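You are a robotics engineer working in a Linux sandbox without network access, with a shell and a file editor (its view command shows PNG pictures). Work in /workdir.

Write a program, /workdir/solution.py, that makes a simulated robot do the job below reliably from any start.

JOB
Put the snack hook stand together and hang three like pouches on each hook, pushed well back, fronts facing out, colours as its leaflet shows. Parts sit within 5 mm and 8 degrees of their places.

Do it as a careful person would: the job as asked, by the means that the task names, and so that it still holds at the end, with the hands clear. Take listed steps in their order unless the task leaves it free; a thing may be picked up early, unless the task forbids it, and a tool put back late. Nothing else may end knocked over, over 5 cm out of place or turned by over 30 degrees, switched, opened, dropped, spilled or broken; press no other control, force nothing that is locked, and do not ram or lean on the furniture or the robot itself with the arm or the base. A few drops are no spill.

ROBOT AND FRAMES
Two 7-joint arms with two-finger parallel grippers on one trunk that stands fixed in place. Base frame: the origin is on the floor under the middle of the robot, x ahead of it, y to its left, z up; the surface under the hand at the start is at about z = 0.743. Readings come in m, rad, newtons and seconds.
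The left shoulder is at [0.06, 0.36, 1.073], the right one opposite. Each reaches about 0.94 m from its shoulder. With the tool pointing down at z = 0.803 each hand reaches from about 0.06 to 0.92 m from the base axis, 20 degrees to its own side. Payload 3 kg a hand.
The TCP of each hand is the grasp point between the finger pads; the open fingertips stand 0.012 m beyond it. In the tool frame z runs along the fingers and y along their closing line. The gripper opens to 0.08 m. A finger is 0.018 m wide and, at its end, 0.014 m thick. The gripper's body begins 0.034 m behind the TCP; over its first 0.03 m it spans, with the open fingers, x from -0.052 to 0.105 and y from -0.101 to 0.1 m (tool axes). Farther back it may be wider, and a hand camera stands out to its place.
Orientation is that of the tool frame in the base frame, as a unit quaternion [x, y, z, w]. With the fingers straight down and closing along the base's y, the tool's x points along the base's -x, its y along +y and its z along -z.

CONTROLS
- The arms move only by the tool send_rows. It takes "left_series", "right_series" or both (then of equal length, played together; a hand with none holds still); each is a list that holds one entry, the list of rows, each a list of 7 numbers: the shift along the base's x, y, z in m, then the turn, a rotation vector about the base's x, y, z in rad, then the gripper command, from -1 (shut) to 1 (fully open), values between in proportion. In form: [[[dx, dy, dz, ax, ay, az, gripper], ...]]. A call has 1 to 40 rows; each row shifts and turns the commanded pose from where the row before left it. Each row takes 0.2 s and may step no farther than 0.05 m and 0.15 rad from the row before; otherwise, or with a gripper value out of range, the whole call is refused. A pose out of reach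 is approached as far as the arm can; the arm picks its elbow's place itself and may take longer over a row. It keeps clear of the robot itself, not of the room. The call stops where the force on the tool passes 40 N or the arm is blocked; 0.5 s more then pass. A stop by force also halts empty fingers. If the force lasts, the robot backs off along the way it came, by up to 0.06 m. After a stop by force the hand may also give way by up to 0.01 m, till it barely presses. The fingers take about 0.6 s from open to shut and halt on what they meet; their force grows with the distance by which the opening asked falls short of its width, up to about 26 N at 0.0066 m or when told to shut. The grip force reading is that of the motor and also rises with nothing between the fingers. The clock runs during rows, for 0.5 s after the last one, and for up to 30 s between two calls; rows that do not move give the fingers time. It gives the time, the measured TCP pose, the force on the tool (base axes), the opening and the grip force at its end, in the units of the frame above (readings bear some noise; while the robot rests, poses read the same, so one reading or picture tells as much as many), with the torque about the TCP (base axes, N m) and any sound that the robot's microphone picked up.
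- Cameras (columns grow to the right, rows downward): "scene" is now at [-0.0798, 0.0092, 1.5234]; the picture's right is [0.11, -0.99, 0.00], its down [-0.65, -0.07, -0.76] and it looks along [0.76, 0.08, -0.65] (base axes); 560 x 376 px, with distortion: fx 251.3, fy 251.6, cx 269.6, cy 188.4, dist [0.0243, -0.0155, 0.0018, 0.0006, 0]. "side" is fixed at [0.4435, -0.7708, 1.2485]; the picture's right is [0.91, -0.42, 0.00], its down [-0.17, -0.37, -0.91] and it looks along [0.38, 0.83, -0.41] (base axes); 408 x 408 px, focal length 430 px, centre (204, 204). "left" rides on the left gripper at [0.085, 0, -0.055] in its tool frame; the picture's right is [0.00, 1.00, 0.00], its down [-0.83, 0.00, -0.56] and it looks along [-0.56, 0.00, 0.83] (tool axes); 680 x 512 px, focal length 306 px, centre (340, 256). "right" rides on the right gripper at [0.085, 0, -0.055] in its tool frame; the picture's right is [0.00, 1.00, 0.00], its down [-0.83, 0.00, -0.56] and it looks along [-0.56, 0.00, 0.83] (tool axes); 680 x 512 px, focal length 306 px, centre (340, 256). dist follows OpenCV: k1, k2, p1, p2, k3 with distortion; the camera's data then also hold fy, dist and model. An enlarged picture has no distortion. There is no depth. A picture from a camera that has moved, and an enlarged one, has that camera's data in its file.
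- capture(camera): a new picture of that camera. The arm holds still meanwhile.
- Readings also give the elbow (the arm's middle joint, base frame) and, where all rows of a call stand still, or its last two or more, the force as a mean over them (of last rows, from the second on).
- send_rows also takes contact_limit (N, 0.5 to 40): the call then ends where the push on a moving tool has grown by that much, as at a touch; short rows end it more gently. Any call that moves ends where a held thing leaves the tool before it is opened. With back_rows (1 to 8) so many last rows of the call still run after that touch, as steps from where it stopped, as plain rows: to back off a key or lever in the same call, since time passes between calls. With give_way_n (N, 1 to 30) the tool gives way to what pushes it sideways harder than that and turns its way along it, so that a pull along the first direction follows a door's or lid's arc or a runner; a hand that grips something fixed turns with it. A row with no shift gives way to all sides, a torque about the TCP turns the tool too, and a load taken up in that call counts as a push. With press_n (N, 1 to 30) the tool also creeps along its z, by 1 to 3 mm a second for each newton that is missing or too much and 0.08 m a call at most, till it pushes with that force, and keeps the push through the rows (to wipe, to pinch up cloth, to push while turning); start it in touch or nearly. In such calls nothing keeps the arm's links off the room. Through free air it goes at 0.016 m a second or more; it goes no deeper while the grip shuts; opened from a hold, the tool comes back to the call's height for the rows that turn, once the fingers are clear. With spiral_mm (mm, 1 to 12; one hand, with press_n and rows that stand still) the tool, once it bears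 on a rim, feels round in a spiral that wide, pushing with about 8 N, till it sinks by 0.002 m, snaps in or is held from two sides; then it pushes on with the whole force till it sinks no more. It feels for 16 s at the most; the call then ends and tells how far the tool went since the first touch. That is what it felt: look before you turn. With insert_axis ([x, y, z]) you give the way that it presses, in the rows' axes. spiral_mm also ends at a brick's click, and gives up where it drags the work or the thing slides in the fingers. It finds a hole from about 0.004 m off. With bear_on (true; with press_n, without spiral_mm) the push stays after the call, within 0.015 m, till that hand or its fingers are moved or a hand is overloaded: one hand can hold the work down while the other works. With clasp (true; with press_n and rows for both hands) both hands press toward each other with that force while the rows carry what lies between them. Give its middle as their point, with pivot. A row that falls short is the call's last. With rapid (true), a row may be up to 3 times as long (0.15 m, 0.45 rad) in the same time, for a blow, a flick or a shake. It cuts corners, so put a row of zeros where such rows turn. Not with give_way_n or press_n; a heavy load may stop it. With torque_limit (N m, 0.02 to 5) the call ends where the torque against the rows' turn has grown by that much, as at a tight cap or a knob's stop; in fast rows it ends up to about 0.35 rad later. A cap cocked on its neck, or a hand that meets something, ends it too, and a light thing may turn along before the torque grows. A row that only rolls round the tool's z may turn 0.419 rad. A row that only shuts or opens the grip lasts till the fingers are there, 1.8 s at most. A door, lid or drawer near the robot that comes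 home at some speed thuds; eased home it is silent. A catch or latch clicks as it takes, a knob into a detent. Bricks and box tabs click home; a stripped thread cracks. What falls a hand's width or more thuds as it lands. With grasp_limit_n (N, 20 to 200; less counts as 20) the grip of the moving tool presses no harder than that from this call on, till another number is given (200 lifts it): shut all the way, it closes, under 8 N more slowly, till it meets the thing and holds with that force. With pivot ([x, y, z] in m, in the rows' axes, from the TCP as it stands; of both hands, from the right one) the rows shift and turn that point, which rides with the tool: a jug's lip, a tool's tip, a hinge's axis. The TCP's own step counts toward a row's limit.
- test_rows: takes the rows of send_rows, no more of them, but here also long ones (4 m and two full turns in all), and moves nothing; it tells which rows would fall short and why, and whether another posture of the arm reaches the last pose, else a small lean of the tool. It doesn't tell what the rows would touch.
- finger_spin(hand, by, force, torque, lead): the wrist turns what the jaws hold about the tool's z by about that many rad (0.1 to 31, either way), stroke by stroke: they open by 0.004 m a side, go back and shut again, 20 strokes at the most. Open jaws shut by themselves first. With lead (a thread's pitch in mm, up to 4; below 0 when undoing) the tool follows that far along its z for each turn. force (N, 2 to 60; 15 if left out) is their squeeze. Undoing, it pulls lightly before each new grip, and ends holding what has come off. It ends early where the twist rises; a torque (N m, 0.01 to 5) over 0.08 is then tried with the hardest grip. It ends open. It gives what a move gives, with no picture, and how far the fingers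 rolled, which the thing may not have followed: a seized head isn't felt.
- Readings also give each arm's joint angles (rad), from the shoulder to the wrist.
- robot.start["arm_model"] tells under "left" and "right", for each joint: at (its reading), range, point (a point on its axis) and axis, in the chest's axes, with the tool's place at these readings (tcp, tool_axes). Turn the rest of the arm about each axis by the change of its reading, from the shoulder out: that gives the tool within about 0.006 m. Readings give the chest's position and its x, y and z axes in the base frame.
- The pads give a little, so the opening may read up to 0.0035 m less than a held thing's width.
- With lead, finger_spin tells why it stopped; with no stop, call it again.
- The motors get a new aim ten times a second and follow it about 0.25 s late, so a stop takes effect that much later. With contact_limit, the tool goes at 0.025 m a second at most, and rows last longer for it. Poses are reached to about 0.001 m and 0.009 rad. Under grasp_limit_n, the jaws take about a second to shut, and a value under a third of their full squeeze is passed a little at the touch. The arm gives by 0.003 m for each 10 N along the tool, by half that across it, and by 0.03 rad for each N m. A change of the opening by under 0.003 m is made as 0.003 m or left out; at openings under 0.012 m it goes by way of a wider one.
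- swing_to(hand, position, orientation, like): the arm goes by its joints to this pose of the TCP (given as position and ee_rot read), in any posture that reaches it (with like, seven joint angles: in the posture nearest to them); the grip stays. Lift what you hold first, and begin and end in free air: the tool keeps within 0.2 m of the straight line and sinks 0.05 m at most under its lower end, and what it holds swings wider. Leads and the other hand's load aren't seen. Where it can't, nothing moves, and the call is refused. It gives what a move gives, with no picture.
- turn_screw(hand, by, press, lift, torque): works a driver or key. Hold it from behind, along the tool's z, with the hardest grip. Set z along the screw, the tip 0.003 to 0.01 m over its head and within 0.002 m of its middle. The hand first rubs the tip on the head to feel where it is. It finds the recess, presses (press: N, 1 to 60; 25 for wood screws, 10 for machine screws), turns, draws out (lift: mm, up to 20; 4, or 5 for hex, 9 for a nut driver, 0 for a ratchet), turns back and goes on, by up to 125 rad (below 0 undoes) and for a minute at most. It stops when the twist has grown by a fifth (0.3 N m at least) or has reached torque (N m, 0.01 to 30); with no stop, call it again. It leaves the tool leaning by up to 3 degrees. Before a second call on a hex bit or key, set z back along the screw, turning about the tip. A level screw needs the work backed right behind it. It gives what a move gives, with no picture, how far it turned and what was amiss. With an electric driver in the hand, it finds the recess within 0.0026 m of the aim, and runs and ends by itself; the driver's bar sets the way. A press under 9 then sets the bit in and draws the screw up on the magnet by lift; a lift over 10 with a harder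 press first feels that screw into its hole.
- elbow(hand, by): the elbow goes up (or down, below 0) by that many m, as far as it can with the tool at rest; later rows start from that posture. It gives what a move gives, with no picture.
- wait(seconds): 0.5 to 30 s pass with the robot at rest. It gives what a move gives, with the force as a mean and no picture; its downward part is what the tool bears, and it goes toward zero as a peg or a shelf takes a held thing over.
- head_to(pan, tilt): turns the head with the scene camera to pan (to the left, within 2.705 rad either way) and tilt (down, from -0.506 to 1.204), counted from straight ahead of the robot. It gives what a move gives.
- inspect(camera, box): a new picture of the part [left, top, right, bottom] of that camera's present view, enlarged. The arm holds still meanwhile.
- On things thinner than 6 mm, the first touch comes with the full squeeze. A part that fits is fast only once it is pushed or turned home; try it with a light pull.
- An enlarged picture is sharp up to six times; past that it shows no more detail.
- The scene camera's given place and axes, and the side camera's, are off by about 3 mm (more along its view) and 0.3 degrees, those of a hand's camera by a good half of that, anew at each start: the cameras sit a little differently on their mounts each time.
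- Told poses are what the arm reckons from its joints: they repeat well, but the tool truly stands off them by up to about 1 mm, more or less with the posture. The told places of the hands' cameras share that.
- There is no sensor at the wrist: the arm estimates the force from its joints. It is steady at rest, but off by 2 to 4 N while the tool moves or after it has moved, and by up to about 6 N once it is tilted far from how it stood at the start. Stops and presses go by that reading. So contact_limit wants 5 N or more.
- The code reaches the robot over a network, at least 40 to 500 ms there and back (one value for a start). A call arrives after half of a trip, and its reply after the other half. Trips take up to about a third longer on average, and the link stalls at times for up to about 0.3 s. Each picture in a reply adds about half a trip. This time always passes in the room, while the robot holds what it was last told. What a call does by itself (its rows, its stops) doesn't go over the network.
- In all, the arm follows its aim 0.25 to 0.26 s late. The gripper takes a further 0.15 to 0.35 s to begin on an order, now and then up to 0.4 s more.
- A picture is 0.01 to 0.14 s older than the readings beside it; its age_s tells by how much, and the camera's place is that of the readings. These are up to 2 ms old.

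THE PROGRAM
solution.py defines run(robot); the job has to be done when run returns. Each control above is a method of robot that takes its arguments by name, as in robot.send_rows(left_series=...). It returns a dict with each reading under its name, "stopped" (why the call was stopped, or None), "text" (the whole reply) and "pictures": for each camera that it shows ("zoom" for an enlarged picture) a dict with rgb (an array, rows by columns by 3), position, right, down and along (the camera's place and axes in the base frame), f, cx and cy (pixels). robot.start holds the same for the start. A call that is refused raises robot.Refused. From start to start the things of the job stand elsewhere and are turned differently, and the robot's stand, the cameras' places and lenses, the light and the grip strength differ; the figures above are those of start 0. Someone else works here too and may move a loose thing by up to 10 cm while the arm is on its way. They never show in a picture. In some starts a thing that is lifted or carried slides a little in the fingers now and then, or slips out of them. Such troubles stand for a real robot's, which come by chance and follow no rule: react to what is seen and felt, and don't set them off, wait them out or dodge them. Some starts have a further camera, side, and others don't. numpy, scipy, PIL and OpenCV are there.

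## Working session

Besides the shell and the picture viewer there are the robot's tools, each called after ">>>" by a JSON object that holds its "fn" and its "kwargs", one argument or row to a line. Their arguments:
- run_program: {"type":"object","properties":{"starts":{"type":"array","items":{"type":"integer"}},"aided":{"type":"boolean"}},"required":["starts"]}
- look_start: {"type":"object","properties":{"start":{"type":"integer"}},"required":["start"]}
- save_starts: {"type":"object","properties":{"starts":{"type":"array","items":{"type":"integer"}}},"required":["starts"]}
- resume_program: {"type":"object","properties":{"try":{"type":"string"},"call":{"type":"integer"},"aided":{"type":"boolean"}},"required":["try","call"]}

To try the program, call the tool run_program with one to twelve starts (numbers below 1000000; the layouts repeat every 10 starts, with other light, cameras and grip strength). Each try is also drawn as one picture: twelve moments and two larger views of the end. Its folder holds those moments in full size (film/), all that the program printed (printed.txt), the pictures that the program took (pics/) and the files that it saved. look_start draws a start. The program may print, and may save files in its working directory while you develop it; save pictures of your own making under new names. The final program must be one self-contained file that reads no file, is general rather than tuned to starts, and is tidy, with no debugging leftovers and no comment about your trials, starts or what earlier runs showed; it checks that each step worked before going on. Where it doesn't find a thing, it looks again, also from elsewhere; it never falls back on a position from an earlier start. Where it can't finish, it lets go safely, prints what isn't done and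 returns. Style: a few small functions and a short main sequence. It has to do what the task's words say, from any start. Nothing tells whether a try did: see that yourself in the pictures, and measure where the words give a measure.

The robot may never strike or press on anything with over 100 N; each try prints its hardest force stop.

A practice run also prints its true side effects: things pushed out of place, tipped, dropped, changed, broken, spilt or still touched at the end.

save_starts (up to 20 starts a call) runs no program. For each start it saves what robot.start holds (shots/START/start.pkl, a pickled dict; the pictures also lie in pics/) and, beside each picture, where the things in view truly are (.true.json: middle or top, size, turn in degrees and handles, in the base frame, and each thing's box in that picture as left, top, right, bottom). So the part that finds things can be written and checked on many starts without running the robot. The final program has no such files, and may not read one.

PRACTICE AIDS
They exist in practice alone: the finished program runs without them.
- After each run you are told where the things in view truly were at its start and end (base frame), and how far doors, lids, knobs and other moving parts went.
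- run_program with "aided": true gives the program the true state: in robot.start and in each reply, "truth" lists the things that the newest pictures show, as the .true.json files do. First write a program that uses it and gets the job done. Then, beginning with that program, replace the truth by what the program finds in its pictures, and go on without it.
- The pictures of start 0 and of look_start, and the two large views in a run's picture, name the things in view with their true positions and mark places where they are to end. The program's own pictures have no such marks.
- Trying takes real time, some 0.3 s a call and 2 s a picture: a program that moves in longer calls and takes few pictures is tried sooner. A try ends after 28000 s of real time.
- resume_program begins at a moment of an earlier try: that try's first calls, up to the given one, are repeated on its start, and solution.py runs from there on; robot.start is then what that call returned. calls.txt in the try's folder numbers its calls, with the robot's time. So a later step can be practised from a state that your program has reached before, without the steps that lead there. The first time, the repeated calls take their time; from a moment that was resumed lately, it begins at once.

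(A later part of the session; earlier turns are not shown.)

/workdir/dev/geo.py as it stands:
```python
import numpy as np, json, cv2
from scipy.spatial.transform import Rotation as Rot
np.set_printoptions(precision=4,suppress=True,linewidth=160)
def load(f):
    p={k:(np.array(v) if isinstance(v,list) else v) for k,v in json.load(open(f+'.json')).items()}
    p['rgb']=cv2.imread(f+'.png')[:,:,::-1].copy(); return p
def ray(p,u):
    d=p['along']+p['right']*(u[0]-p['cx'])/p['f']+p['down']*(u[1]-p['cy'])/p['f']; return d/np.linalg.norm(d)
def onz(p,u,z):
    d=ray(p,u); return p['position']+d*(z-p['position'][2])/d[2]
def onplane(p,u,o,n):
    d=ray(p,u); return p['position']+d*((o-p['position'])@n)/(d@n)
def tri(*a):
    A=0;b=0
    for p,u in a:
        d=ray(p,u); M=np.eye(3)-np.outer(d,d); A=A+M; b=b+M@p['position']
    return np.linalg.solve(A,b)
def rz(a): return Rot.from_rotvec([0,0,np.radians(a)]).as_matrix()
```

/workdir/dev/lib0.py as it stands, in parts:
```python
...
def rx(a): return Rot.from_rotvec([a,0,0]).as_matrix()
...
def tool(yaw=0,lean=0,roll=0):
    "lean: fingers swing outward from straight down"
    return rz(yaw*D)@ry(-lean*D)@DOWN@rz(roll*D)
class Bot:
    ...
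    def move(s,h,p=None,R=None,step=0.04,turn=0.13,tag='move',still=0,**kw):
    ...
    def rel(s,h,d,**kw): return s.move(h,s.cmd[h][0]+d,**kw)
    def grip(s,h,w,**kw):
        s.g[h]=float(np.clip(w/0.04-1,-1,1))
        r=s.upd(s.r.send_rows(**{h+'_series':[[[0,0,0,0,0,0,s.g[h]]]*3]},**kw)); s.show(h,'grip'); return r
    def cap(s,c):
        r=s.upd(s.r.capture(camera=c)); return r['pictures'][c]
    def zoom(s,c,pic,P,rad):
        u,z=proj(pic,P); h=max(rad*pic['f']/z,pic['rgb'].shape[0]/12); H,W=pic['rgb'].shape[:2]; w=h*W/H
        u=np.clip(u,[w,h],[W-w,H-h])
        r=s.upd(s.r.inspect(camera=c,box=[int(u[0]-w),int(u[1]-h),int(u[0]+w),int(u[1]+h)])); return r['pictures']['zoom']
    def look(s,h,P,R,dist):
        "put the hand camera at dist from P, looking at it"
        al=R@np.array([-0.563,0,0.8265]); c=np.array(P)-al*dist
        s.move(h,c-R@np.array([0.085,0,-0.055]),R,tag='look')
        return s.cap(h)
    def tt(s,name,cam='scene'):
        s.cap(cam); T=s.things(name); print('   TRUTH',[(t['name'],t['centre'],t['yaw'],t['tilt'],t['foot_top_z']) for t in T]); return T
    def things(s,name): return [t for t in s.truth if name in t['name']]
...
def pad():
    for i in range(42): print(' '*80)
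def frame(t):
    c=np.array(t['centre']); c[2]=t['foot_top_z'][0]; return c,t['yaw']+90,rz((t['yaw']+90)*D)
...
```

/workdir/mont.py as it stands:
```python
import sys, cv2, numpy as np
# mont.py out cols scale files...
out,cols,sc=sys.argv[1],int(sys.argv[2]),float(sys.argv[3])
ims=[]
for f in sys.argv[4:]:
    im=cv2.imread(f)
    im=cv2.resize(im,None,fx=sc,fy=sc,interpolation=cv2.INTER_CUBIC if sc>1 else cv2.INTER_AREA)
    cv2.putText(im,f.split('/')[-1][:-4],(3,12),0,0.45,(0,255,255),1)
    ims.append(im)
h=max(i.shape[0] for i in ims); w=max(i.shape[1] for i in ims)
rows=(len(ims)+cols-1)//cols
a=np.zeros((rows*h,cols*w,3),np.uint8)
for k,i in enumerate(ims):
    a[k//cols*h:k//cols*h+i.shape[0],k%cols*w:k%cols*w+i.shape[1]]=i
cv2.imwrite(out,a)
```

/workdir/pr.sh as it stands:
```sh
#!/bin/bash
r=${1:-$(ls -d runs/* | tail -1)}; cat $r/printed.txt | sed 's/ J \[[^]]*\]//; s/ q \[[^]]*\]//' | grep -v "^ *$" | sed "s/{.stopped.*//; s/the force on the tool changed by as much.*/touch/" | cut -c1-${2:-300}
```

```bash
cd /workdir && cat dev/e5.py && cat dev/e6.py && cat dev/e7.py && cat t3.py
```

```text
def run(robot):
    b=Bot(robot)
    T=list(b.truth)
    g=lambda n:[t for t in T if n in t['name']]
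    t=g('base')[0]
    h='left'
    b.move(h,[0.65,0.15,1.0],tool(-90))
    for k,(press,n,L) in enumerate([(14,5,0.01),(14,3,0.01),(8,4,0.02),(6,3,0.02)]):
        c,y,Rb=frame(t); z0=c[2]
        P=c+Rb@[0.075+0.016,0.0,0.0145]
        l=least_lean(h,P,y,180,lo=-8); print('lean',l)
        R=tool(y,l,180)
        b.move(h,P+[0,0,0.05],R)
        b.move(h,P+[0,0,0.004],R)
        b.raw(h,[[0]*6]*6,press_n=press,insert_axis=[0,0,-1],bear_on=True)
        for i in range(n):
            d=Rb@[-L,0,0]
            b.raw(h,[[*(d/6),0,0,0]]*6,press_n=press,insert_axis=[0,0,-1],bear_on=True); t=b.tt('base',h)[0]
        b.raw(h,[[0.003,0,0.01,0,0,0]]*6); b.sync(h)
    pad()
def run(robot):
    b=Bot(robot); h='left'
    t=b.tt('base')[0]; T=list(b.truth)
    g=lambda n:[t for t in T if n in t['name']]
    c,y,Rb=frame(t); z0=c[2]
    P=c+Rb@[0.075+0.016,0.0,0.0135]; R=tool(y,-5,180)
    b.move(h,P+[0,0,0.02],R); b.move(h,P,R,step=0.005)
    b.move(h,P+[-0.07,-0.012,-0.002],tool(y+5,-5,180),step=0.006); t=b.tt('base',h)[0]
    b.rel(h,Rb@[0.015,0,0.004]);b.rel(h,[0,0,0.3])
    b.move(h,[0.6,0.3,1.05],tool(-90)); b.move(h,[0.6,0.4,1.05],tool(0))
    c,y,Rb=frame(t)
    ups=sorted(g('upright'),key=lambda t:t['centre'][1])
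    for u,s in zip(ups,(-1,1)):
        uc,uy,_=frame(u)
        R=tool(uy,15); P=uc+[0,0,0.185]
        b.grip(h,0.04)
        b.move(h,P+[0,0,0.06],R); b.move(h,P,R,step=0.015); b.grip(h,0)
        b.rel(h,[0,0,0.06],step=0.01)
        P=c+Rb@[0.05,s*0.135,0.038+0.185]; R=tool(y,15)
        b.move(h,P+[0,0,0.04],R); b.move(h,P+[0,0,0.005],R,step=0.01)
        b.move(h,P-[0,0,0.035],R,step=0.003,contact_limit=8); b.tt('upright',h)
        b.grip(h,0.04); b.rel(h,[0,0,0.08]); b.sync(h)
    bc,by,_=frame(g('bar')[0])
    P=bc+[0,0,0.022]; R=tool(by,2,90)
    b.grip(h,0.03)
    b.move(h,P+[0,0,0.25],R); b.move(h,P+[0,0,0.04],R); b.move(h,P,R,step=0.01); b.grip(h,0)
    b.rel(h,[0,0,0.06],step=0.01)
    R=tool(y,0,90); P=c+Rb@[0.05,0,0.208+0.022]
    b.rel(h,[-0.02,0,0.2]); b.move(h,P+[0,0,0.03],R); b.move(h,P+[0,0,0.008],R,step=0.01)
    b.move(h,P-[0,0,0.03],R,step=0.003,contact_limit=8)
    b.grip(h,0.03); b.rel(h,[0,0,0.06]); b.sync(h); bc,by,Rr=frame(b.tt('bar')[0])
    hooks=sorted(g('display'),key=lambda t:t['centre'][1])
    for k,s in zip(hooks,(-1,0,1)):
        kc,ky,Rk=frame(k); kc[2]=z0
        P=kc+Rk@[0.050,0,0.049-0.002]; R=tool(ky,0,90)
        b.move(h,P+[0,0,0.24],R); b.move(h,P+[0,0,0.03],R); b.move(h,P,R,step=0.01); b.grip(h,0)
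        b.rel(h,[0,0,0.04],step=0.008); b.rel(h,[0,0,0.2]); b.tt('display',h)
        P=bc+Rr@[0,s*0.08,0.026+0.001]; R=tool(by,0,90)
        b.move(h,P+[0,0,0.06],R); b.move(h,P+[0,0,0.036],R,step=0.01)
        b.zoom(h,b.cap(h),P+[0,0,0.01],0.03)
        b.move(h,P-[0,0,0.004],R,step=0.003,contact_limit=7); b.tt('display',h)
        b.grip(h,0.03); b.rel(h,[0,0,0.07]); b.sync(h); b.tt('display',h)
    b.move(h,[0.5,0.45,1.05],tool(0))
    pad()
def run(robot):
    b=Bot(robot); h='right'
    b.move(h,[0.5,-0.5,1.1],tool(90))
    b.tt('base'); T=list(b.truth)
    g=lambda n:[t for t in T if n in t['name']]
    bc,by,Rr=frame(g('bar')[0]); z0=bc[2]-0.184
    peas=sorted(g('pea snack'),key=lambda t:t['centre'][0]); haws=sorted(g('haw'),key=lambda t:t['centre'][0])
    for i in range(3):
      for t,s,name,off,lean in ((peas[i],1,'pea snack',-0.021,0),(haws[i],0,'haw',-0.021,10)):
        pc,py,Rp=frame(t)
        hole=pc+[0,0,0.1]; o=np.array([0,off,0.008])
        G=rx(lean*D)@tool(90)
        P=hole+Rp@o; R=Rp@G
        b.grip(h,0.02)
        b.move(h,P+[0,0,0.14],R); b.move(h,P+[0,0,0.03],R); b.move(h,P,R,step=0.01); b.grip(h,0)
        b.rel(h,[0,0,0.04],step=0.01); b.rel(h,[0,0,0.1])
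        R=Rr@G; tip=bc+Rr@[-0.1055,s*0.08,0.029-0.022]
        P=tip+Rr@o
        b.move(h,P+Rr@[-0.04,-0.25,0.05],R); b.move(h,P+Rr@[-0.04,0,0],R); b.move(h,P+Rr@[-0.012,0,0],R,step=0.01); b.tt(name,h)
        if i==0: b.zoom(h,b.cap(h),tip,0.04)
        b.move(h,P,R,step=0.003)
        b.move(h,P+Rr@[0.013,0,-0.0045],R,step=0.003)
        d=0.1055-(0.0255,0.048,0.0705)[i]
        b.move(h,P+Rr@[d,0,-0.005+0.03*(d-0.013)],R,step=0.006); 
        b.rel(h,[0,0,-0.003],step=0.003);b.tt(name,h)
        b.grip(h,0.012); b.rel(h,[0,0,0.05],step=0.008); b.tt(name,h)
    b.move(h,[0.5,-0.5,1.1],tool(90)); b.tt('pouch'); b.tt('display')
    pad()
import sys,pickle,glob; sys.path.insert(0,'dev')
from geo import *
def proj(p,P):
    d=P-p['position']; z=d@p['along']; x=d@p['right']/z; y=d@p['down']/z
    if 'dist' in p:
        k1,k2,p1,p2,k3=p['dist']; r=x*x+y*y; s=1+k1*r+k2*r*r+k3*r**3
        x,y=x*s+2*p1*x*y+p2*(r+2*x*x),y*s+p1*(r+2*y*y)+2*p2*x*y
    return np.stack([x*p['f']+p['cx'],y*p.get('fy',p['f'])+p['cy']],-1)
out=[]
for s in range(10):
    d=pickle.load(open(f'shots/{s}/start.pkl','rb'))
    T=[t for f in glob.glob(f'shots/{s}/pics/*.true.json') for t in json.load(open(f))['things']]
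    z=[t for t in T if 'base' in t['name']][0]['foot_top_z'][0]
    res=0.0025
    X,Y=np.meshgrid(np.arange(1.15,0.42,-res),np.arange(0.75,-0.6,-res),indexing='ij')
    p=d['pictures']['scene']; u=proj(p,np.stack([X,Y,X*0+z],-1)).astype(np.float32)-.5
    im=cv2.remap(p['rgb'],u[...,0],u[...,1],cv2.INTER_CUBIC)
    px=lambda q:(int((0.75-q[1])/res),int((1.15-q[0])/res))
    for t in T:
        R=rz(t['yaw']); c=np.array(t['centre']); h=np.array(t['size'])/2
        cv2.polylines(im,[np.array([px(c+R@(h*[a,b,0])) for a,b in[(1,1),(1,-1),(-1,-1),(-1,1)]])],True,(255,0,255))
    for y in(.36,-.36): cv2.circle(im,px((.06,y)),int(.79/res),(0,255,0))
    cv2.putText(im,str(s),(5,20),0,.7,(255,255,0),2)
    out.append(im)
out+= [out[0]*0]*2
cv2.imwrite('v/a.png',np.vstack([np.hstack(out[i:i+3]) for i in range(0,12,3)])[:,:,::-1])
```

```bash
cd /workdir && ls runs/011_start4 runs/011_start4/pics | head -80; python mont.py v/a.png 2 0.8 runs/011_start4/pics/187_right.png runs/011_start4/pics/188_zoom.png runs/011_start4/pics/194_right.png runs/011_start4/pics/241_right.png
```

```text
runs/011_start4:
calls.txt
film
film.png
pics
printed.txt
solution.py

runs/011_start4/pics:
174_scene.json
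174_scene.png
186_right.json
186_right.png
187_right.json
187_right.png
188_zoom.json
188_zoom.png
194_right.json
194_right.png
197_right.json
197_right.png
209_right.json
209_right.png
210_right.json
210_right.png
211_zoom.json
211_zoom.png
217_right.json
217_right.png
220_right.json
220_right.png
232_right.json
232_right.png
238_right.json
238_right.png
241_right.json
241_right.png
253_right.json
253_right.png
258_right.json
258_right.png
261_right.json
261_right.png
273_right.json
273_right.png
279_right.json
279_right.png
282_right.json
282_right.png
294_right.json
294_right.png
299_right.json
299_right.png
302_right.json
302_right.png
305_scene.json
305_scene.png
306_scene.json
306_scene.png
```

View /workdir/v/a.png

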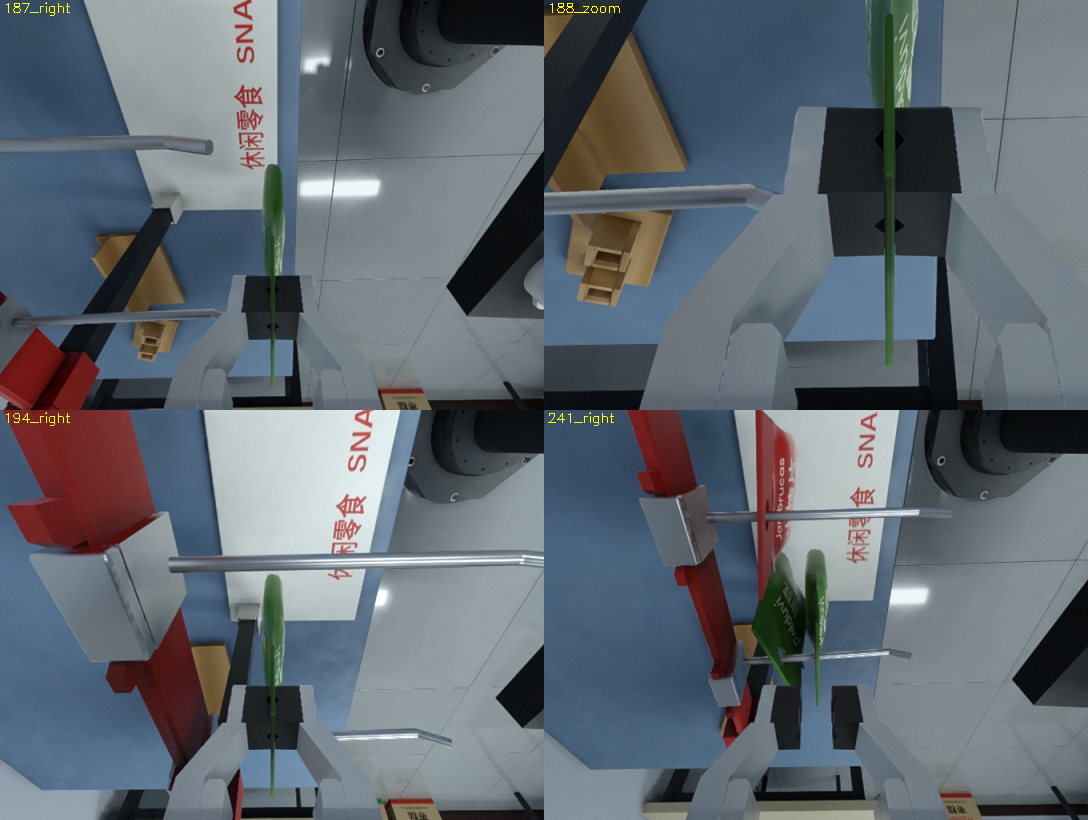

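View /workdir/start0/pics/000_scene.png

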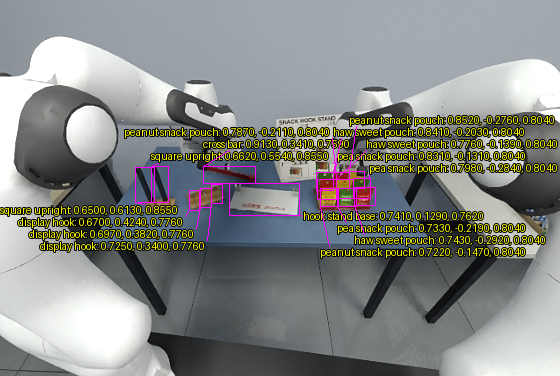

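```bash
cd /workdir && python t3.py && python - <<'E'
import pickle,glob,json,numpy as np
for s in range(10):
    T={(t['name'],tuple(t['centre'])):t for f in glob.glob(f'shots/{s}/pics/*.true.json') for t in json.load(open(f))['things']}.values()
    g=lambda n:[(round(t['centre'][0],3),round(t['centre'][1],3),round(t['yaw']+90)) for t in T if n in t['name']]
    print(s,'base',g('base'),'bar',g('bar'),'hooks',sorted(g('display'),key=lambda a:a[1]),'up',g('upright'))
d=pickle.load(open('shots/0/start.pkl','rb'))
for h in('left','right'):
    print(h,d['arm_model'][h])
E
```

```text
0 base [(0.741, 0.129, -1)] bar [(0.913, 0.341, -14)] hooks [(0.725, 0.34, 33), (0.697, 0.382, 33), (0.67, 0.424, 33)] up [(0.65, 0.613, 11), (0.662, 0.554, 11)]
1 base [(0.783, 0.034, -3)] bar [(0.923, 0.383, 22)] hooks [(0.713, 0.267, -31), (0.739, 0.31, -31), (0.765, 0.353, -31)] up [(0.74, 0.528, 26), (0.767, 0.474, 26)]
2 base [(0.719, 0.016, 1)] bar [(0.918, 0.356, 6)] hooks [(0.735, 0.224, -10), (0.743, 0.273, -10), (0.751, 0.322, -10)] up [(0.813, 0.467, -20), (0.792, 0.41, -20)]
3 base [(0.815, 0.141, 8)] bar [(0.947, 0.402, -11)] hooks [(0.61, 0.32, 18), (0.594, 0.368, 18), (0.579, 0.415, 18)] up [(0.657, 0.585, -21), (0.636, 0.53, -21)]
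4 base [(0.808, 0.138, 0)] bar [(0.846, 0.477, 9)] hooks [(0.684, 0.356, 8), (0.677, 0.405, 8), (0.67, 0.455, 8)] up [(0.734, 0.606, -18), (0.715, 0.549, -18)]
5 base [(0.751, 0.128, 6)] bar [(0.876, 0.328, 20)] hooks [(0.73, 0.325, 20), (0.714, 0.372, 20), (0.697, 0.419, 20)] up [(0.538, 0.449, 18), (0.556, 0.392, 18)]
6 base [(0.772, 0.027, -2)] bar [(0.886, 0.425, 4)] hooks [(0.728, 0.251, 21), (0.71, 0.297, 21), (0.692, 0.344, 21)] up [(0.781, 0.536, -18), (0.762, 0.479, -18)]
7 base [(0.713, 0.061, 17)] bar [(0.926, 0.33, -2)] hooks [(0.662, 0.272, -4), (0.665, 0.322, -4), (0.669, 0.372, -4)] up [(0.711, 0.561, 7), (0.718, 0.501, 7)]
8 base [(0.793, -0.021, 8)] bar [(0.794, 0.347, -7)] hooks [(0.665, 0.217, -3), (0.667, 0.267, -3), (0.669, 0.317, -3)] up [(0.651, 0.46, -16), (0.635, 0.403, -16)]
9 base [(0.781, 0.002, -8)] bar [(0.909, 0.331, -9)] hooks [(0.76, 0.219, 3), (0.758, 0.269, 3), (0.756, 0.319, 3)] up [(0.688, 0.448, -9), (0.679, 0.388, -9)]
left {'at': [0.09268, 0.09407, 0.03473, 2.10068, -0.00401, 0.94684, 0.1295], 'range': [[-2.86234, 2.86234], [-1.72788, 1.72788], [-2.86234, 2.86234], [0.10472, 3.03687], [-2.86234, 2.86234], [-0.57596, 3.12414], [-3.64774, 2.07694]], 'point': [[0.06, 0.36, 0.0], [0.06, 0.36, 0.0], [0.0895, 0.3573, 0.3146], [0.171, 0.3468, 0.3069], [0.5279, 0.3007, 0.1495], [0.5279, 0.3007, 0.1495], [0.6152, 0.2893, 0.0425]], 'axis': [[0.0, 0.0, -1.0], [0.0925, 0.9957, 0.0], [-0.0935, 0.0087, -0.9956], [0.1268, 0.9919, -0.0033], [-0.8049, 0.1048, 0.5841], [0.1292, 0.9916, 0.0], [-0.0003, 0.0, 1.0]], 'slides': [False, False, False, False, False, False, False], 'tcp': [0.6152, 0.2893, -0.0575], 'tool_axes': [[-1.0, 0.0001, -0.0003], [0.0001, 1.0, 0.0], [0.0003, 0.0, -1.0]]}
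right {'at': [0.19268, 0.27995, 0.07854, 1.88775, -0.02618, 0.97477, 0.28292], 'range': [[-2.86234, 2.86234], [-1.72788, 1.72788], [-2.86234, 2.86234], [0.10472, 3.03687], [-2.86234, 2.86234], [-0.57596, 3.12414], [-3.64774, 2.07694]], 'point': [[0.06, -0.36, 0.0], [0.06, -0.36, 0.0], [0.1457, -0.3433, 0.3037], [0.222, -0.3218, 0.281], [0.5723, -0.2223, 0.1337], [0.5723, -0.2223, 0.1337], [0.6568, -0.1978, 0.0267]], 'axis': [[0.0, 0.0, 1.0], [-0.1914, 0.9815, 0.0], [0.2712, 0.0529, 0.9611], [-0.2648, 0.9641, 0.0217], [0.7948, 0.2309, -0.5612], [-0.279, 0.9603, 0.0], [0.0001, 0.0, -1.0]], 'slides': [False, False, False, False, False, False, False], 'tcp': [0.6568, -0.1978, -0.0733], 'tool_axes': [[-1.0, 0.0002, -0.0001], [0.0002, 1.0, 0.0], [0.0001, 0.0, -1.0]]}
```

View /workdir/v/a.png

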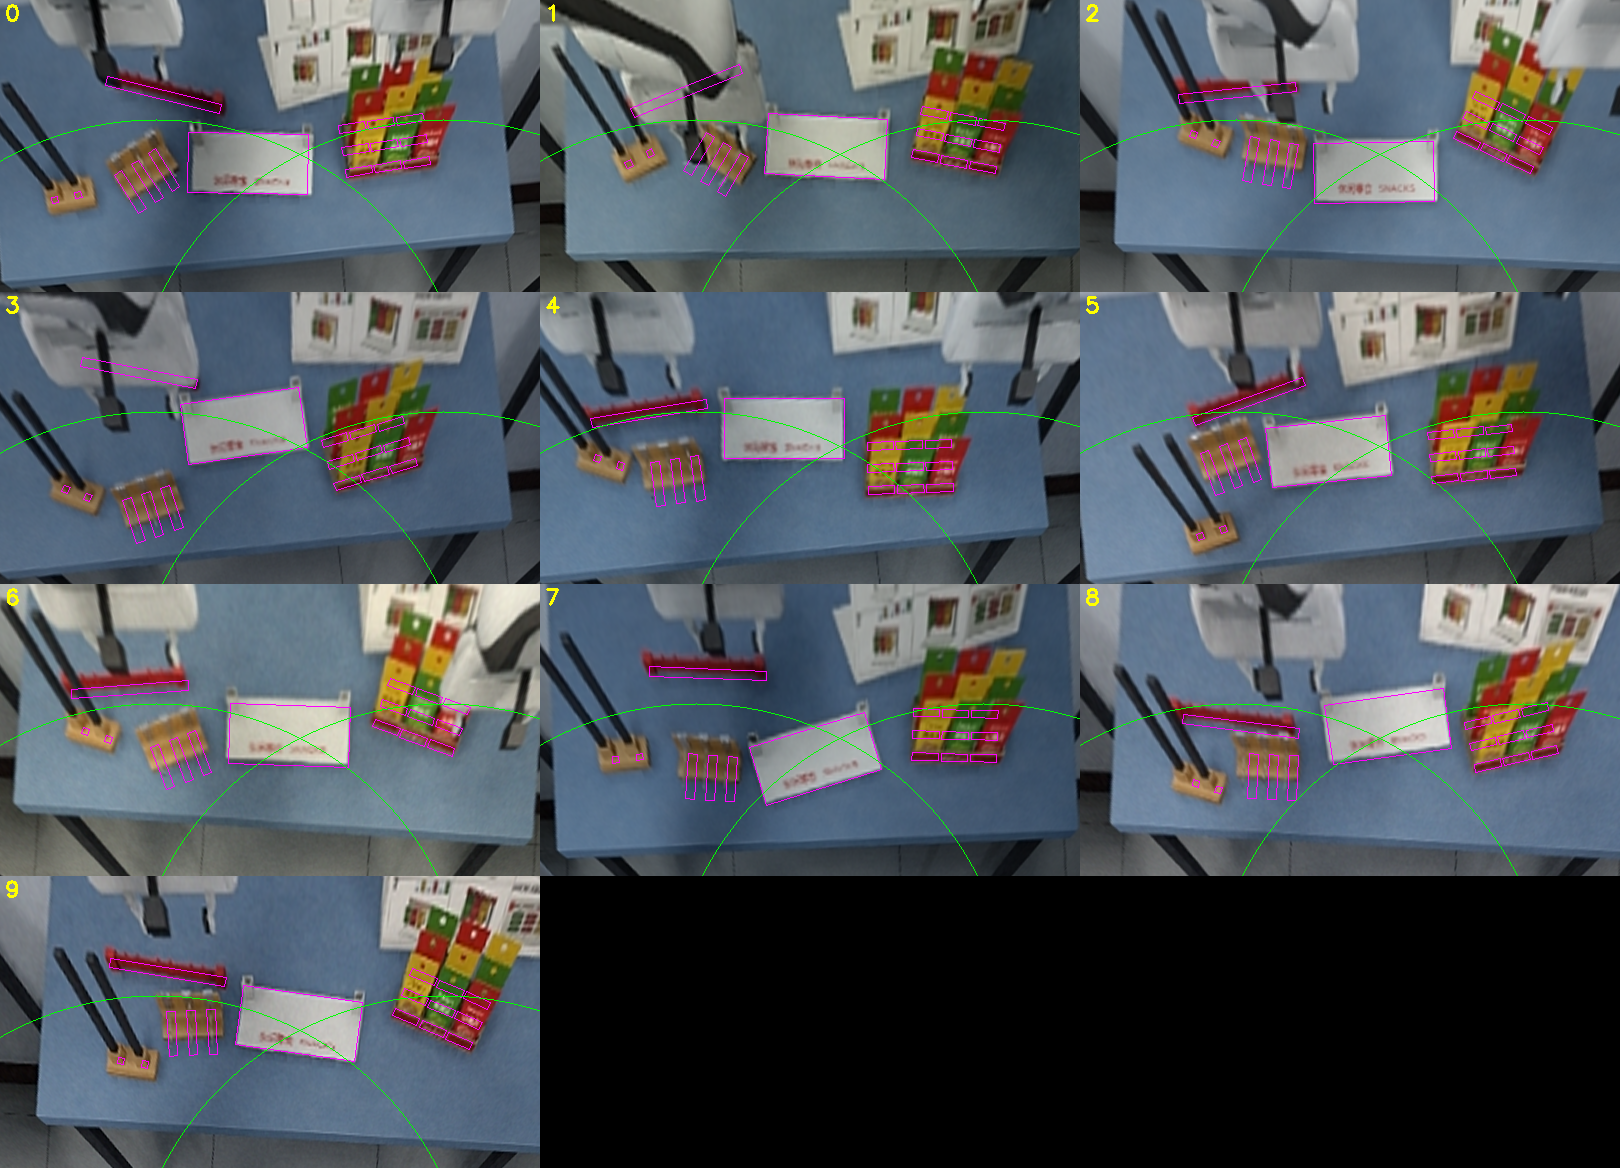

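```bash
cd /workdir && grep TRUTH runs/011_start4/printed.txt | cut -c1-900 | sed -n '1p;$p' ; grep TRUTH runs/010_start4/printed.txt | grep -E "bar|upright|base" | cut -c1-400; python -c "
import cv2
im=cv2.imread('runs/011_start4/film.png'); print(im.shape)
h=im.shape[0]; cv2.imwrite('v/a.png',im[int(h*0.58):])"; cat shots/4/pics/000_scene.true.json | head -c 900
```

```text
   TRUTH [('hook stand base', [0.603, 0.136, 0.757], -86.0, 0, [0.738, 0.776])]
   TRUTH [('display hook', [0.591, 0.215, 0.932], -86.0, 7, [0.912, 0.953]), ('display hook', [0.598, 0.135, 0.932], -86.0, 7, [0.912, 0.953]), ('display hook', [0.689, 0.049, 0.749], -86.0, 166, [0.722, 0.776])]
   TRUTH [('hook stand base', [0.662, 0.139, 0.757], -90.0, 0, [0.738, 0.776])]
   TRUTH [('hook stand base', [0.603, 0.136, 0.757], -86.0, 0, [0.738, 0.776])]
   TRUTH [('square upright', [0.734, 0.606, 0.85], -108.0, 0, [0.75, 0.95]), ('square upright', [0.662, 0.004, 0.846], -86.0, 1, [0.746, 0.946])]
   TRUTH [('square upright', [0.643, 0.274, 0.846], -86.0, 0, [0.746, 0.946]), ('square upright', [0.663, 0.005, 0.846], -86.0, 0, [0.746, 0.946])]
   TRUTH [('cross bar', [0.653, 0.139, 0.938], -86.0, 0, [0.922, 0.954])]
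(1000, 1280, 3)
{"time_s": 0.0, "things": [{"name": "hook stand base", "centre": [0.808, 0.138, 0.757], "size": [0.3, 0.15, 0.038], "yaw": -90.0, "tilt": 0, "foot_top_z": [0.738, 0.776], "box": [234, 169, 301, 199]}, {"name": "square upright", "centre": [0.734, 0.606, 0.85], "size": [0.016, 0.016, 0.2], "yaw": -108.0, "tilt": 0, "foot_top_z": [0.75, 0.95], "box": [151, 146, 168, 183]}, {"name": "square upright", "centre": [0.715, 0.549, 0.85], "size": [0.016, 0.016, 0.2], "yaw": -108.0, "tilt": 0, "foot_top_z": [0.75, 0.95], "box": [162, 151, 178, 187]}, {"name": "cross bar", "centre": [0.846, 0.477, 0.754], "size": [0.293, 0.023, 0.032], "yaw": -81.0, "tilt": 0, "foot_top_z": [0.738, 0.77], "box": [174, 168, 232, 176]}, {"name": "display hook", "centre": [0.67, 0.455, 0.771], "size": [0.022, 0.112, 0.028], "yaw": -82.0, "tilt": 2, "foot_top_z": [0.755, 0.787], "box": [189, 183, 198, 204]}, {"name": "pe
```

View /workdir/v/a.png

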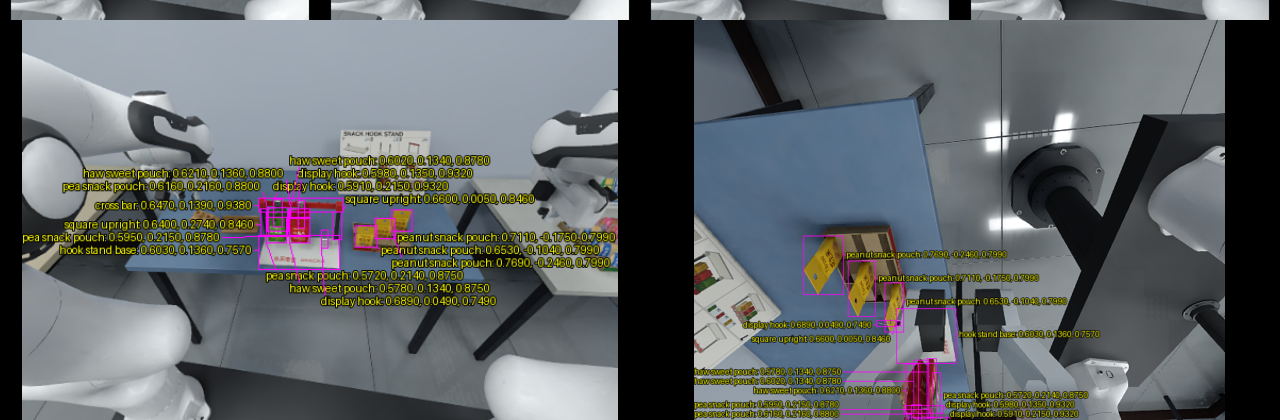

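```bash
cd /workdir && cat > dev/e8.py <<'E'
def run(robot):
    b=Bot(robot); h='right'
    b.move(h,[0.5,-0.5,1.1],tool(90))
    b.tt('base'); T=list(b.truth)
    g=lambda n:[t for t in T if n in t['name']]
    bc,by,Rr=frame(g('bar')[0]); z0=bc[2]-0.184
    peas=sorted(g('pea snack'),key=lambda t:t['centre'][0]); haws=sorted(g('haw'),key=lambda t:t['centre'][0])
    b.move('left',[0.45,0.45,1.0],tool(-40,30))
    b.look('left',bc+Rr@[-0.1,0.03,0],tool(-40,45),0.28)
    for i in range(3):
      for t,s,name,o,lean in ((peas[i],1,'pea snack',[0,0,0.0195],0),(haws[i],0,'haw',[0,-0.017,0.010],10)):
        pc,py,Rp=frame(t)
        hole=pc+[0,0,0.1]; o=np.array(o)
        G=rx(lean*D)@tool(90)
        P=hole+Rp@o; R=Rp@G
        b.grip(h,0.02)
        b.move(h,P+[0,0,0.14],R); b.move(h,P+[0,0,0.03],R); b.move(h,P,R,step=0.01); b.grip(h,0)
        b.rel(h,[0,0,0.04],step=0.01); b.rel(h,[0,0,0.1])
        k=min(b.tt('display','left'),key=lambda k:abs(k['centre'][1]-bc[1]-s*0.08)); bc,by,Rr=frame(b.things('bar')[0])
        clip=bc+Rr@[0,s*0.08,0.007]; bend=bc+Rr@[-0.093,s*0.08,0]; bend[2]=k['foot_top_z'][0]+0.002 if k['tilt']>3 else clip[2]-0.093*k['tilt']*D
        sl=(clip[2]-bend[2])/0.093
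        tip=bend+Rr@[-0.0125,0,0.005-0.0125*sl]
        R=Rr@G; O=Rr@o
        b.move(h,tip+O+Rr@[-0.04,-0.25,0.05],R); b.move(h,tip+O+Rr@[-0.04,0,0],R); b.move(h,tip+O+Rr@[-0.022,0,0],R,step=0.01); 
        if i==0: b.zoom('left',b.cap('left'),tip,0.06)
        b.move(h,tip+O,R,step=0.004)
        b.move(h,bend+O,R,step=0.003)
        d=(0.025,0.049,0.073)[i]
        end=clip+(bend-clip)*d/0.093
        b.move(h,end+O,R,step=0.006); 
        b.rel(h,[0,0,-0.004],step=0.002);b.tt(name,h)
        b.grip(h,0.007); b.tt(name,h); b.rel(h,[0,0,0.05],step=0.008); b.tt(name,h)
    b.move(h,[0.5,-0.5,1.1],tool(90)); b.tt('pouch','left')
    pad()
E
cat dev/lib0.py dev/e8.py > solution.py
```

```text
(no output)
```

>>> {"fn": "resume_program", "kwargs": {
  "try": "010_start4",
  "call": 140,
  "aided": true
}}

```text
start 4: the program ran to its end; ended at 421 s after 131 calls; force stops 0; side effects: hanging peas on the floor; hanging haw on the floor; picture: runs/012_start4/film.png
truly, at the start (base frame, m): hook stand base middle [0.808, 0.138, 0.757], turned -90.0 degrees; square upright middle [0.734, 0.606, 0.85], turned -108.0 degrees; square upright middle [0.715, 0.549, 0.85], turned -108.0 degrees; cross bar middle [0.846, 0.477, 0.754], turned -81.0 degrees; display hook middle [0.67, 0.455, 0.771], turned -82.0 degrees; pea snack pouch middle [0.657, -0.177, 0.799], turned -88.0 degrees; pea snack pouch middle [0.715, -0.248, 0.799], turned -88.0 degrees; pea snack pouch middle [0.765, -0.101, 0.799], turned -88.0 degrees; display hook middle [0.677, 0.405, 0.771], turned -82.0 degrees; haw sweet pouch middle [0.66, -0.25, 0.799], turned -88.0 degrees; haw sweet pouch middle [0.71, -0.102, 0.799], turned -88.0 degrees; haw sweet pouch middle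 [0.767, -0.173, 0.799], turned -88.0 degrees; display hook middle [0.684, 0.356, 0.771], turned -82.0 degrees; peanut snack pouch middle [0.655, -0.104, 0.799], turned -88.0 degrees; peanut snack pouch middle [0.712, -0.175, 0.799], turned -88.0 degrees; peanut snack pouch middle [0.77, -0.246, 0.799], turned -88.0 degrees
truly, at the end (base frame, m): hook stand base middle [0.603, 0.136, 0.757], turned -86.0 degrees; square upright middle [0.642, 0.274, 0.846], turned -86.0 degrees; square upright middle [0.662, 0.005, 0.846], turned -86.0 degrees; cross bar middle [0.652, 0.14, 0.938], turned -86.0 degrees; display hook middle [0.596, 0.215, 0.934], turned -86.0 degrees; pea snack pouch middle [0.618, 0.216, 0.881], turned -86.0 degrees; pea snack pouch middle [0.599, 0.215, 0.879], turned -86.0 degrees; pea snack pouch middle [0.152, 0.354, 0.006], turned 111.0 degrees; display hook middle [0.602, 0.136, 0.934], turned -86.0 degrees; haw sweet pouch middle [0.626, 0.136, 0.881], turned -69.0 degrees; haw sweet pouch middle [0.604, 0.135, 0.879], turned -82.0 degrees; haw sweet pouch middle [0.349, 0.137, 0.006], turned 118.0 degrees; display hook middle [0.689, 0.049, 0.749], turned -86.0 degrees; peanut snack pouch middle [0.655, -0.104, 0.799], turned -88.0 degrees; peanut snack pouch middle [0.712, -0.175, 0.799], turned -88.0 degrees; peanut snack pouch middle [0.77, -0.246, 0.799], turned -88.0 degrees
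```

```bash
cd /workdir && ./pr.sh runs/012_start4 420 | grep -E "TRUTH|grip|STOP" | sed "s/ snack pouch//g; s/ sweet pouch//g; s/display //g; s/ T \[[^]]*\]//" | cut -c1-260; ls runs/012_start4/pics | grep png | tr '\n' ' '
```

```text
   TRUTH [('hook stand base', [0.603, 0.136, 0.757], -86.0, 0, [0.738, 0.776])]
grip t 231.2 right p [0.4994, -0.4997, 1.1005] F [-0.2, 1.7, -2.2] w 0.0199 0.2   {'hardest press of base, trunk or arm so far': '40 N', 'stops so far': 1}
grip t 238.6 right p [0.6564, -0.1766, 0.8617] F [-0.5, 0.6, 0.3] w 0.0018 29.9   {'hardest press of base, trunk or arm so far': '40 N', 'stops so far': 1}
   TRUTH [('hook', [0.597, 0.215, 0.936], -86.0, 2, [0.92, 0.952]), ('hook', [0.603, 0.136, 0.936], -86.0, 2, [0.92, 0.952]), ('hook', [0.689, 0.049, 0.749], -86.0, 166, [0.722, 0.776])]
   TRUTH [('pea', [0.619, 0.216, 0.883], -86.0, 0, [0.826, 0.94]), ('pea', [0.715, -0.248, 0.799], -88.0, 0, [0.742, 0.856]), ('pea', [0.765, -0.101, 0.799], -88.0, 0, [0.742, 0.856])]
grip t 258.4 right p [0.6203, 0.2159, 0.9456] F [0.1, 1.8, -1.4] w 0.0076 0.1   {'hardest press of base, trunk or arm so far': '40 N', 'stops so far': 1}
   TRUTH [('pea', [0.621, 0.216, 0.882], -86.0, 2, [0.824, 0.939]), ('pea', [0.715, -0.248, 0.799], -88.0, 0, [0.742, 0.856]), ('pea', [0.765, -0.101, 0.799], -88.0, 0, [0.742, 0.856])]
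   TRUTH [('pea', [0.62, 0.216, 0.882], -86.0, 2, [0.824, 0.939]), ('pea', [0.715, -0.248, 0.799], -88.0, 0, [0.742, 0.856]), ('pea', [0.765, -0.101, 0.799], -88.0, 0, [0.742, 0.856])]
grip t 262.3 right p [0.619, 0.2145, 0.9662] F [-0.1, 1.2, -2.0] w 0.0196 0.1   {'hardest press of base, trunk or arm so far': '40 N', 'stops so far': 1}
grip t 270.4 right p [0.6605, -0.2664, 0.852] F [0.1, 0.5, -1.9] w 0.0017 29.8   {'hardest press of base, trunk or arm so far': '40 N', 'stops so far': 1}
   TRUTH [('hook', [0.597, 0.215, 0.936], -86.0, 2, [0.919, 0.952]), ('hook', [0.603, 0.136, 0.936], -86.0, 2, [0.92, 0.952]), ('hook', [0.689, 0.049, 0.749], -86.0, 166, [0.722, 0.776])]
   TRUTH [('haw', [0.626, 0.137, 0.882], -86.0, 0, [0.825, 0.939]), ('haw', [0.71, -0.102, 0.799], -88.0, 0, [0.742, 0.856]), ('haw', [0.767, -0.173, 0.799], -88.0, 0, [0.742, 0.856])]
grip t 289.8 right p [0.6289, 0.1207, 0.9357] F [0.6, 0.0, -1.8] w 0.0074 0.1   {'hardest press of base, trunk or arm so far': '40 N', 'stops so far': 1}
   TRUTH [('haw', [0.63, 0.137, 0.883], -91.0, 2, [0.825, 0.94]), ('haw', [0.71, -0.102, 0.799], -88.0, 0, [0.742, 0.856]), ('haw', [0.767, -0.173, 0.799], -88.0, 0, [0.742, 0.856])]
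   TRUTH [('haw', [0.627, 0.137, 0.882], -88.0, 2, [0.824, 0.939]), ('haw', [0.71, -0.102, 0.799], -88.0, 0, [0.742, 0.856]), ('haw', [0.767, -0.173, 0.799], -88.0, 0, [0.742, 0.856])]
grip t 294.3 right p [0.6288, 0.121, 0.985] F [1.4, 1.2, -1.4] w 0.0205 0.0   {'hardest press of base, trunk or arm so far': '40 N', 'stops so far': 1}
grip t 301.6 right p [0.7157, -0.2468, 0.8615] F [0.3, 0.4, -1.5] w 0.0018 29.9   {'hardest press of base, trunk or arm so far': '40 N', 'stops so far': 1}
   TRUTH [('hook', [0.597, 0.215, 0.936], -86.0, 3, [0.919, 0.952]), ('hook', [0.603, 0.136, 0.936], -86.0, 3, [0.919, 0.952]), ('hook', [0.689, 0.049, 0.749], -86.0, 166, [0.722, 0.776])]
   TRUTH [('pea', [0.621, 0.216, 0.881], -86.0, 2, [0.824, 0.939]), ('pea', [0.598, 0.215, 0.88], -86.0, 0, [0.823, 0.937]), ('pea', [0.765, -0.101, 0.799], -88.0, 0, [0.742, 0.856])]
grip t 319.8 right p [0.5999, 0.2163, 0.9426] F [-0.8, 0.4, -0.8] w 0.0076 0.0   {'hardest press of base, trunk or arm so far': '40 N', 'stops so far': 1}
   TRUTH [('pea', [0.622, 0.216, 0.881], -86.0, 2, [0.824, 0.939]), ('pea', [0.6, 0.215, 0.88], -86.0, 2, [0.822, 0.937]), ('pea', [0.765, -0.101, 0.799], -88.0, 0, [0.742, 0.856])]
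   TRUTH [('pea', [0.622, 0.216, 0.881], -86.0, 2, [0.824, 0.939]), ('pea', [0.6, 0.215, 0.88], -86.0, 2, [0.822, 0.937]), ('pea', [0.765, -0.101, 0.799], -88.0, 0, [0.742, 0.856])]
grip t 324.2 right p [0.6001, 0.2165, 0.9923] F [-2.0, 0.6, -2.1] w 0.0196 0.0   {'hardest press of base, trunk or arm so far': '40 N', 'stops so far': 1}
grip t 332.9 right p [0.7124, -0.1184, 0.8524] F [0.3, 1.0, -1.0] w 0.0017 30.0   {'hardest press of base, trunk or arm so far': '40 N', 'stops so far': 1}
   TRUTH [('hook', [0.596, 0.215, 0.934], -86.0, 4, [0.916, 0.953]), ('hook', [0.602, 0.136, 0.935], -86.0, 4, [0.917, 0.953]), ('hook', [0.689, 0.049, 0.749], -86.0, 166, [0.722, 0.776])]
   TRUTH [('haw', [0.625, 0.137, 0.88], -88.0, 2, [0.823, 0.938]), ('haw', [0.604, 0.136, 0.878], -86.0, 0, [0.821, 0.936]), ('haw', [0.767, -0.173, 0.799], -88.0, 0, [0.742, 0.856])]
grip t 353.0 right p [0.6063, 0.1197, 0.931] F [-0.3, 1.6, -1.2] w 0.0075 0.0   {'hardest press of base, trunk or arm so far': '40 N', 'stops so far': 1}
   TRUTH [('haw', [0.627, 0.136, 0.881], -68.0, 4, [0.823, 0.939]), ('haw', [0.604, 0.136, 0.879], -85.0, 1, [0.822, 0.936]), ('haw', [0.767, -0.173, 0.799], -88.0, 0, [0.742, 0.856])]
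   TRUTH [('haw', [0.627, 0.136, 0.881], -68.0, 4, [0.823, 0.939]), ('haw', [0.604, 0.136, 0.879], -85.0, 1, [0.822, 0.936]), ('haw', [0.767, -0.173, 0.799], -88.0, 0, [0.742, 0.856])]
grip t 357.8 right p [0.6064, 0.1197, 0.9804] F [-1.1, 2.0, -1.1] w 0.0205 0.2   {'hardest press of base, trunk or arm so far': '40 N', 'stops so far': 1}
grip t 364.5 right p [0.7674, -0.1006, 0.8616] F [-0.7, 0.4, -1.3] w 0.0018 30.2   {'hardest press of base, trunk or arm so far': '40 N', 'stops so far': 1}
   TRUTH [('hook', [0.595, 0.215, 0.934], -86.0, 5, [0.914, 0.953]), ('hook', [0.601, 0.136, 0.934], -86.0, 5, [0.914, 0.953]), ('hook', [0.689, 0.049, 0.749], -86.0, 166, [0.722, 0.776])]
   TRUTH [('pea', [0.648, 0.219, 0.882], -87.0, 2, [0.825, 0.939]), ('pea', [0.625, 0.218, 0.881], -87.0, 3, [0.824, 0.938]), ('pea', [0.564, 0.217, 0.881], -86.0, 3, [0.824, 0.938])]
grip t 382.9 right p [0.5649, 0.2183, 0.9458] F [-1.4, 1.7, 0.7] w 0.0077 0.1   {'heard': 'thud', 'hardest press of base, trunk or arm so far': '40 N', 'stops so far': 1}
   TRUTH [('pea', [0.621, 0.216, 0.881], -86.0, 10, [0.822, 0.939]), ('pea', [0.6, 0.215, 0.878], -86.0, 9, [0.82, 0.936]), ('pea', [0.219, 0.355, 0.057], 129.0, 4, [-0.001, 0.115])]
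   TRUTH [('pea', [0.613, 0.215, 0.88], -86.0, 1, [0.823, 0.937]), ('pea', [0.593, 0.215, 0.878], -86.0, 0, [0.821, 0.935]), ('pea', [0.152, 0.354, 0.006], 111.0, 91, [-0.005, 0.018])]
grip t 387.5 right p [0.5743, 0.2146, 0.9843] F [-0.3, 1.0, -2.7] w 0.0197 0.1   {'hardest press of base, trunk or arm so far': '40 N', 'stops so far': 1}
grip t 395.3 right p [0.7697, -0.1886, 0.8517] F [0.2, 1.1, 0.1] w 0.0018 30.2   {'hardest press of base, trunk or arm so far': '40 N', 'stops so far': 1}
   TRUTH [('hook', [0.592, 0.215, 0.933], -86.0, 7, [0.912, 0.953]), ('hook', [0.598, 0.136, 0.933], -86.0, 7, [0.912, 0.953]), ('hook', [0.689, 0.049, 0.749], -86.0, 166, [0.722, 0.776])]
   TRUTH [('haw', [0.624, 0.137, 0.883], -69.0, 1, [0.826, 0.94]), ('haw', [0.602, 0.136, 0.882], -84.0, 1, [0.825, 0.94]), ('haw', [0.575, 0.133, 0.87], -86.0, 0, [0.813, 0.927])]
grip t 412.7 right p [0.5781, 0.1183, 0.923] F [-2.1, 0.4, -1.8] w 0.0076 0.0   {'hardest press of base, trunk or arm so far': '40 N', 'stops so far': 1}
   TRUTH [('haw', [0.625, 0.136, 0.881], -69.0, 2, [0.823, 0.939]), ('haw', [0.603, 0.135, 0.879], -82.0, 2, [0.822, 0.936]), ('haw', [0.373, 0.115, 0.011], 136.0, 89, [-0.001, 0.024])]
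   TRUTH [('haw', [0.626, 0.136, 0.881], -69.0, 2, [0.823, 0.939]), ('haw', [0.604, 0.135, 0.879], -82.0, 2, [0.821, 0.936]), ('haw', [0.349, 0.137, 0.006], 118.0, 95, [-0.011, 0.022])]
   TRUTH [('pea', [0.618, 0.216, 0.881], -86.0, 2, [0.823, 0.938]), ('pea', [0.599, 0.215, 0.879], -86.0, 2, [0.822, 0.936]), ('pea', [0.152, 0.354, 0.006], 111.0, 91, [-0.005, 0.018]), ('haw', [0.626, 0.136, 0.881], -69.0, 2, [0.823, 0.939]), ('haw', [0.604, 
175_scene.png 178_left.png 187_left.png 191_left.png 192_zoom.png 198_right.png 200_right.png 202_right.png 211_left.png 215_left.png 216_zoom.png 222_right.png 224_right.png 226_right.png 235_left.png 244_right.png 246_right.png 248_right.png 257_left.png 266_right.png 268_right.png 270_right.png 278_left.png 287_right.png 289_right.png 291_right.png 300_left.png 308_right.png 311_right.png 313_right.png 315_left.png 
```

```bash
cd /workdir && p=runs/012_start4/pics; python mont.py v/a.png 3 0.7 $p/191_left.png $p/192_zoom.png $p/216_zoom.png $p/278_left.png $p/287_right.png $p/308_right.png; ./pr.sh runs/012_start4 200 | grep -v TRUTH | awk '$3>364 && $3<384' | cut -c1-130
```

```text
grip t 364.5 right p [0.7674, -0.1006, 0.8616] F [-0.7, 0.4, -1.3] T [-0.09, -0.09, 0.0] w 0.0018 30.2   {'hardest press of base, 
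move t 366.2 right p [0.7678, -0.1004, 0.9015] F [-1.4, 1.3, -1.3] T [-0.12, -0.23, 0.02] w 0.0018 30.5   {'hardest press of base,
move t 367.6 right p [0.7674, -0.0997, 1.0022] F [-1.2, 1.7, -3.3] T [-0.13, -0.14, -0.01] w 0.0018 29.7   {'hardest press of base
move t 370.2 right p [0.5187, -0.0403, 0.9887] F [0.5, 2.1, -2.1] T [-0.23, -0.07, -0.01] w 0.0018 29.6   {'hardest press of base,
move t 372.3 right p [0.5011, 0.2096, 0.939] F [-0.7, 1.0, -1.6] T [-0.13, -0.13, -0.04] w 0.0018 30.3   {'hardest press of base, 
move t 373.5 right p [0.5191, 0.211, 0.9397] F [0.6, 0.5, -2.1] T [-0.09, -0.03, -0.08] w 0.0018 30.5   {'hardest press of base, t
move t 375.4 right p [0.5418, 0.2127, 0.9396] F [-1.4, 1.8, -2.0] T [-0.24, -0.2, 0.01] w 0.0018 29.7   {'hardest press of base, t
move t 377.1 right p [0.5504, 0.2148, 0.9385] F [-9.8, -0.7, 3.7] T [-0.12, -0.09, -0.07] w 0.0018 30.2   {'hardest press of base,
move t 378.7 right p [0.5682, 0.2168, 0.9449] F [-14.0, 0.7, 10.9] T [-0.13, -0.02, -0.15] w 0.0018 30.2   {'hardest press of base
move t 380.0 right p [0.5682, 0.2176, 0.9437] F [-15.2, 0.4, 14.6] T [-0.18, -0.02, -0.18] w 0.0019 30.1   {'hardest press of base
grip t 382.9 right p [0.5649, 0.2183, 0.9458] F [-1.4, 1.7, 0.7] T [-0.26, -0.17, -0.11] w 0.0077 0.1   {'heard': 'thud', 'hardest
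```

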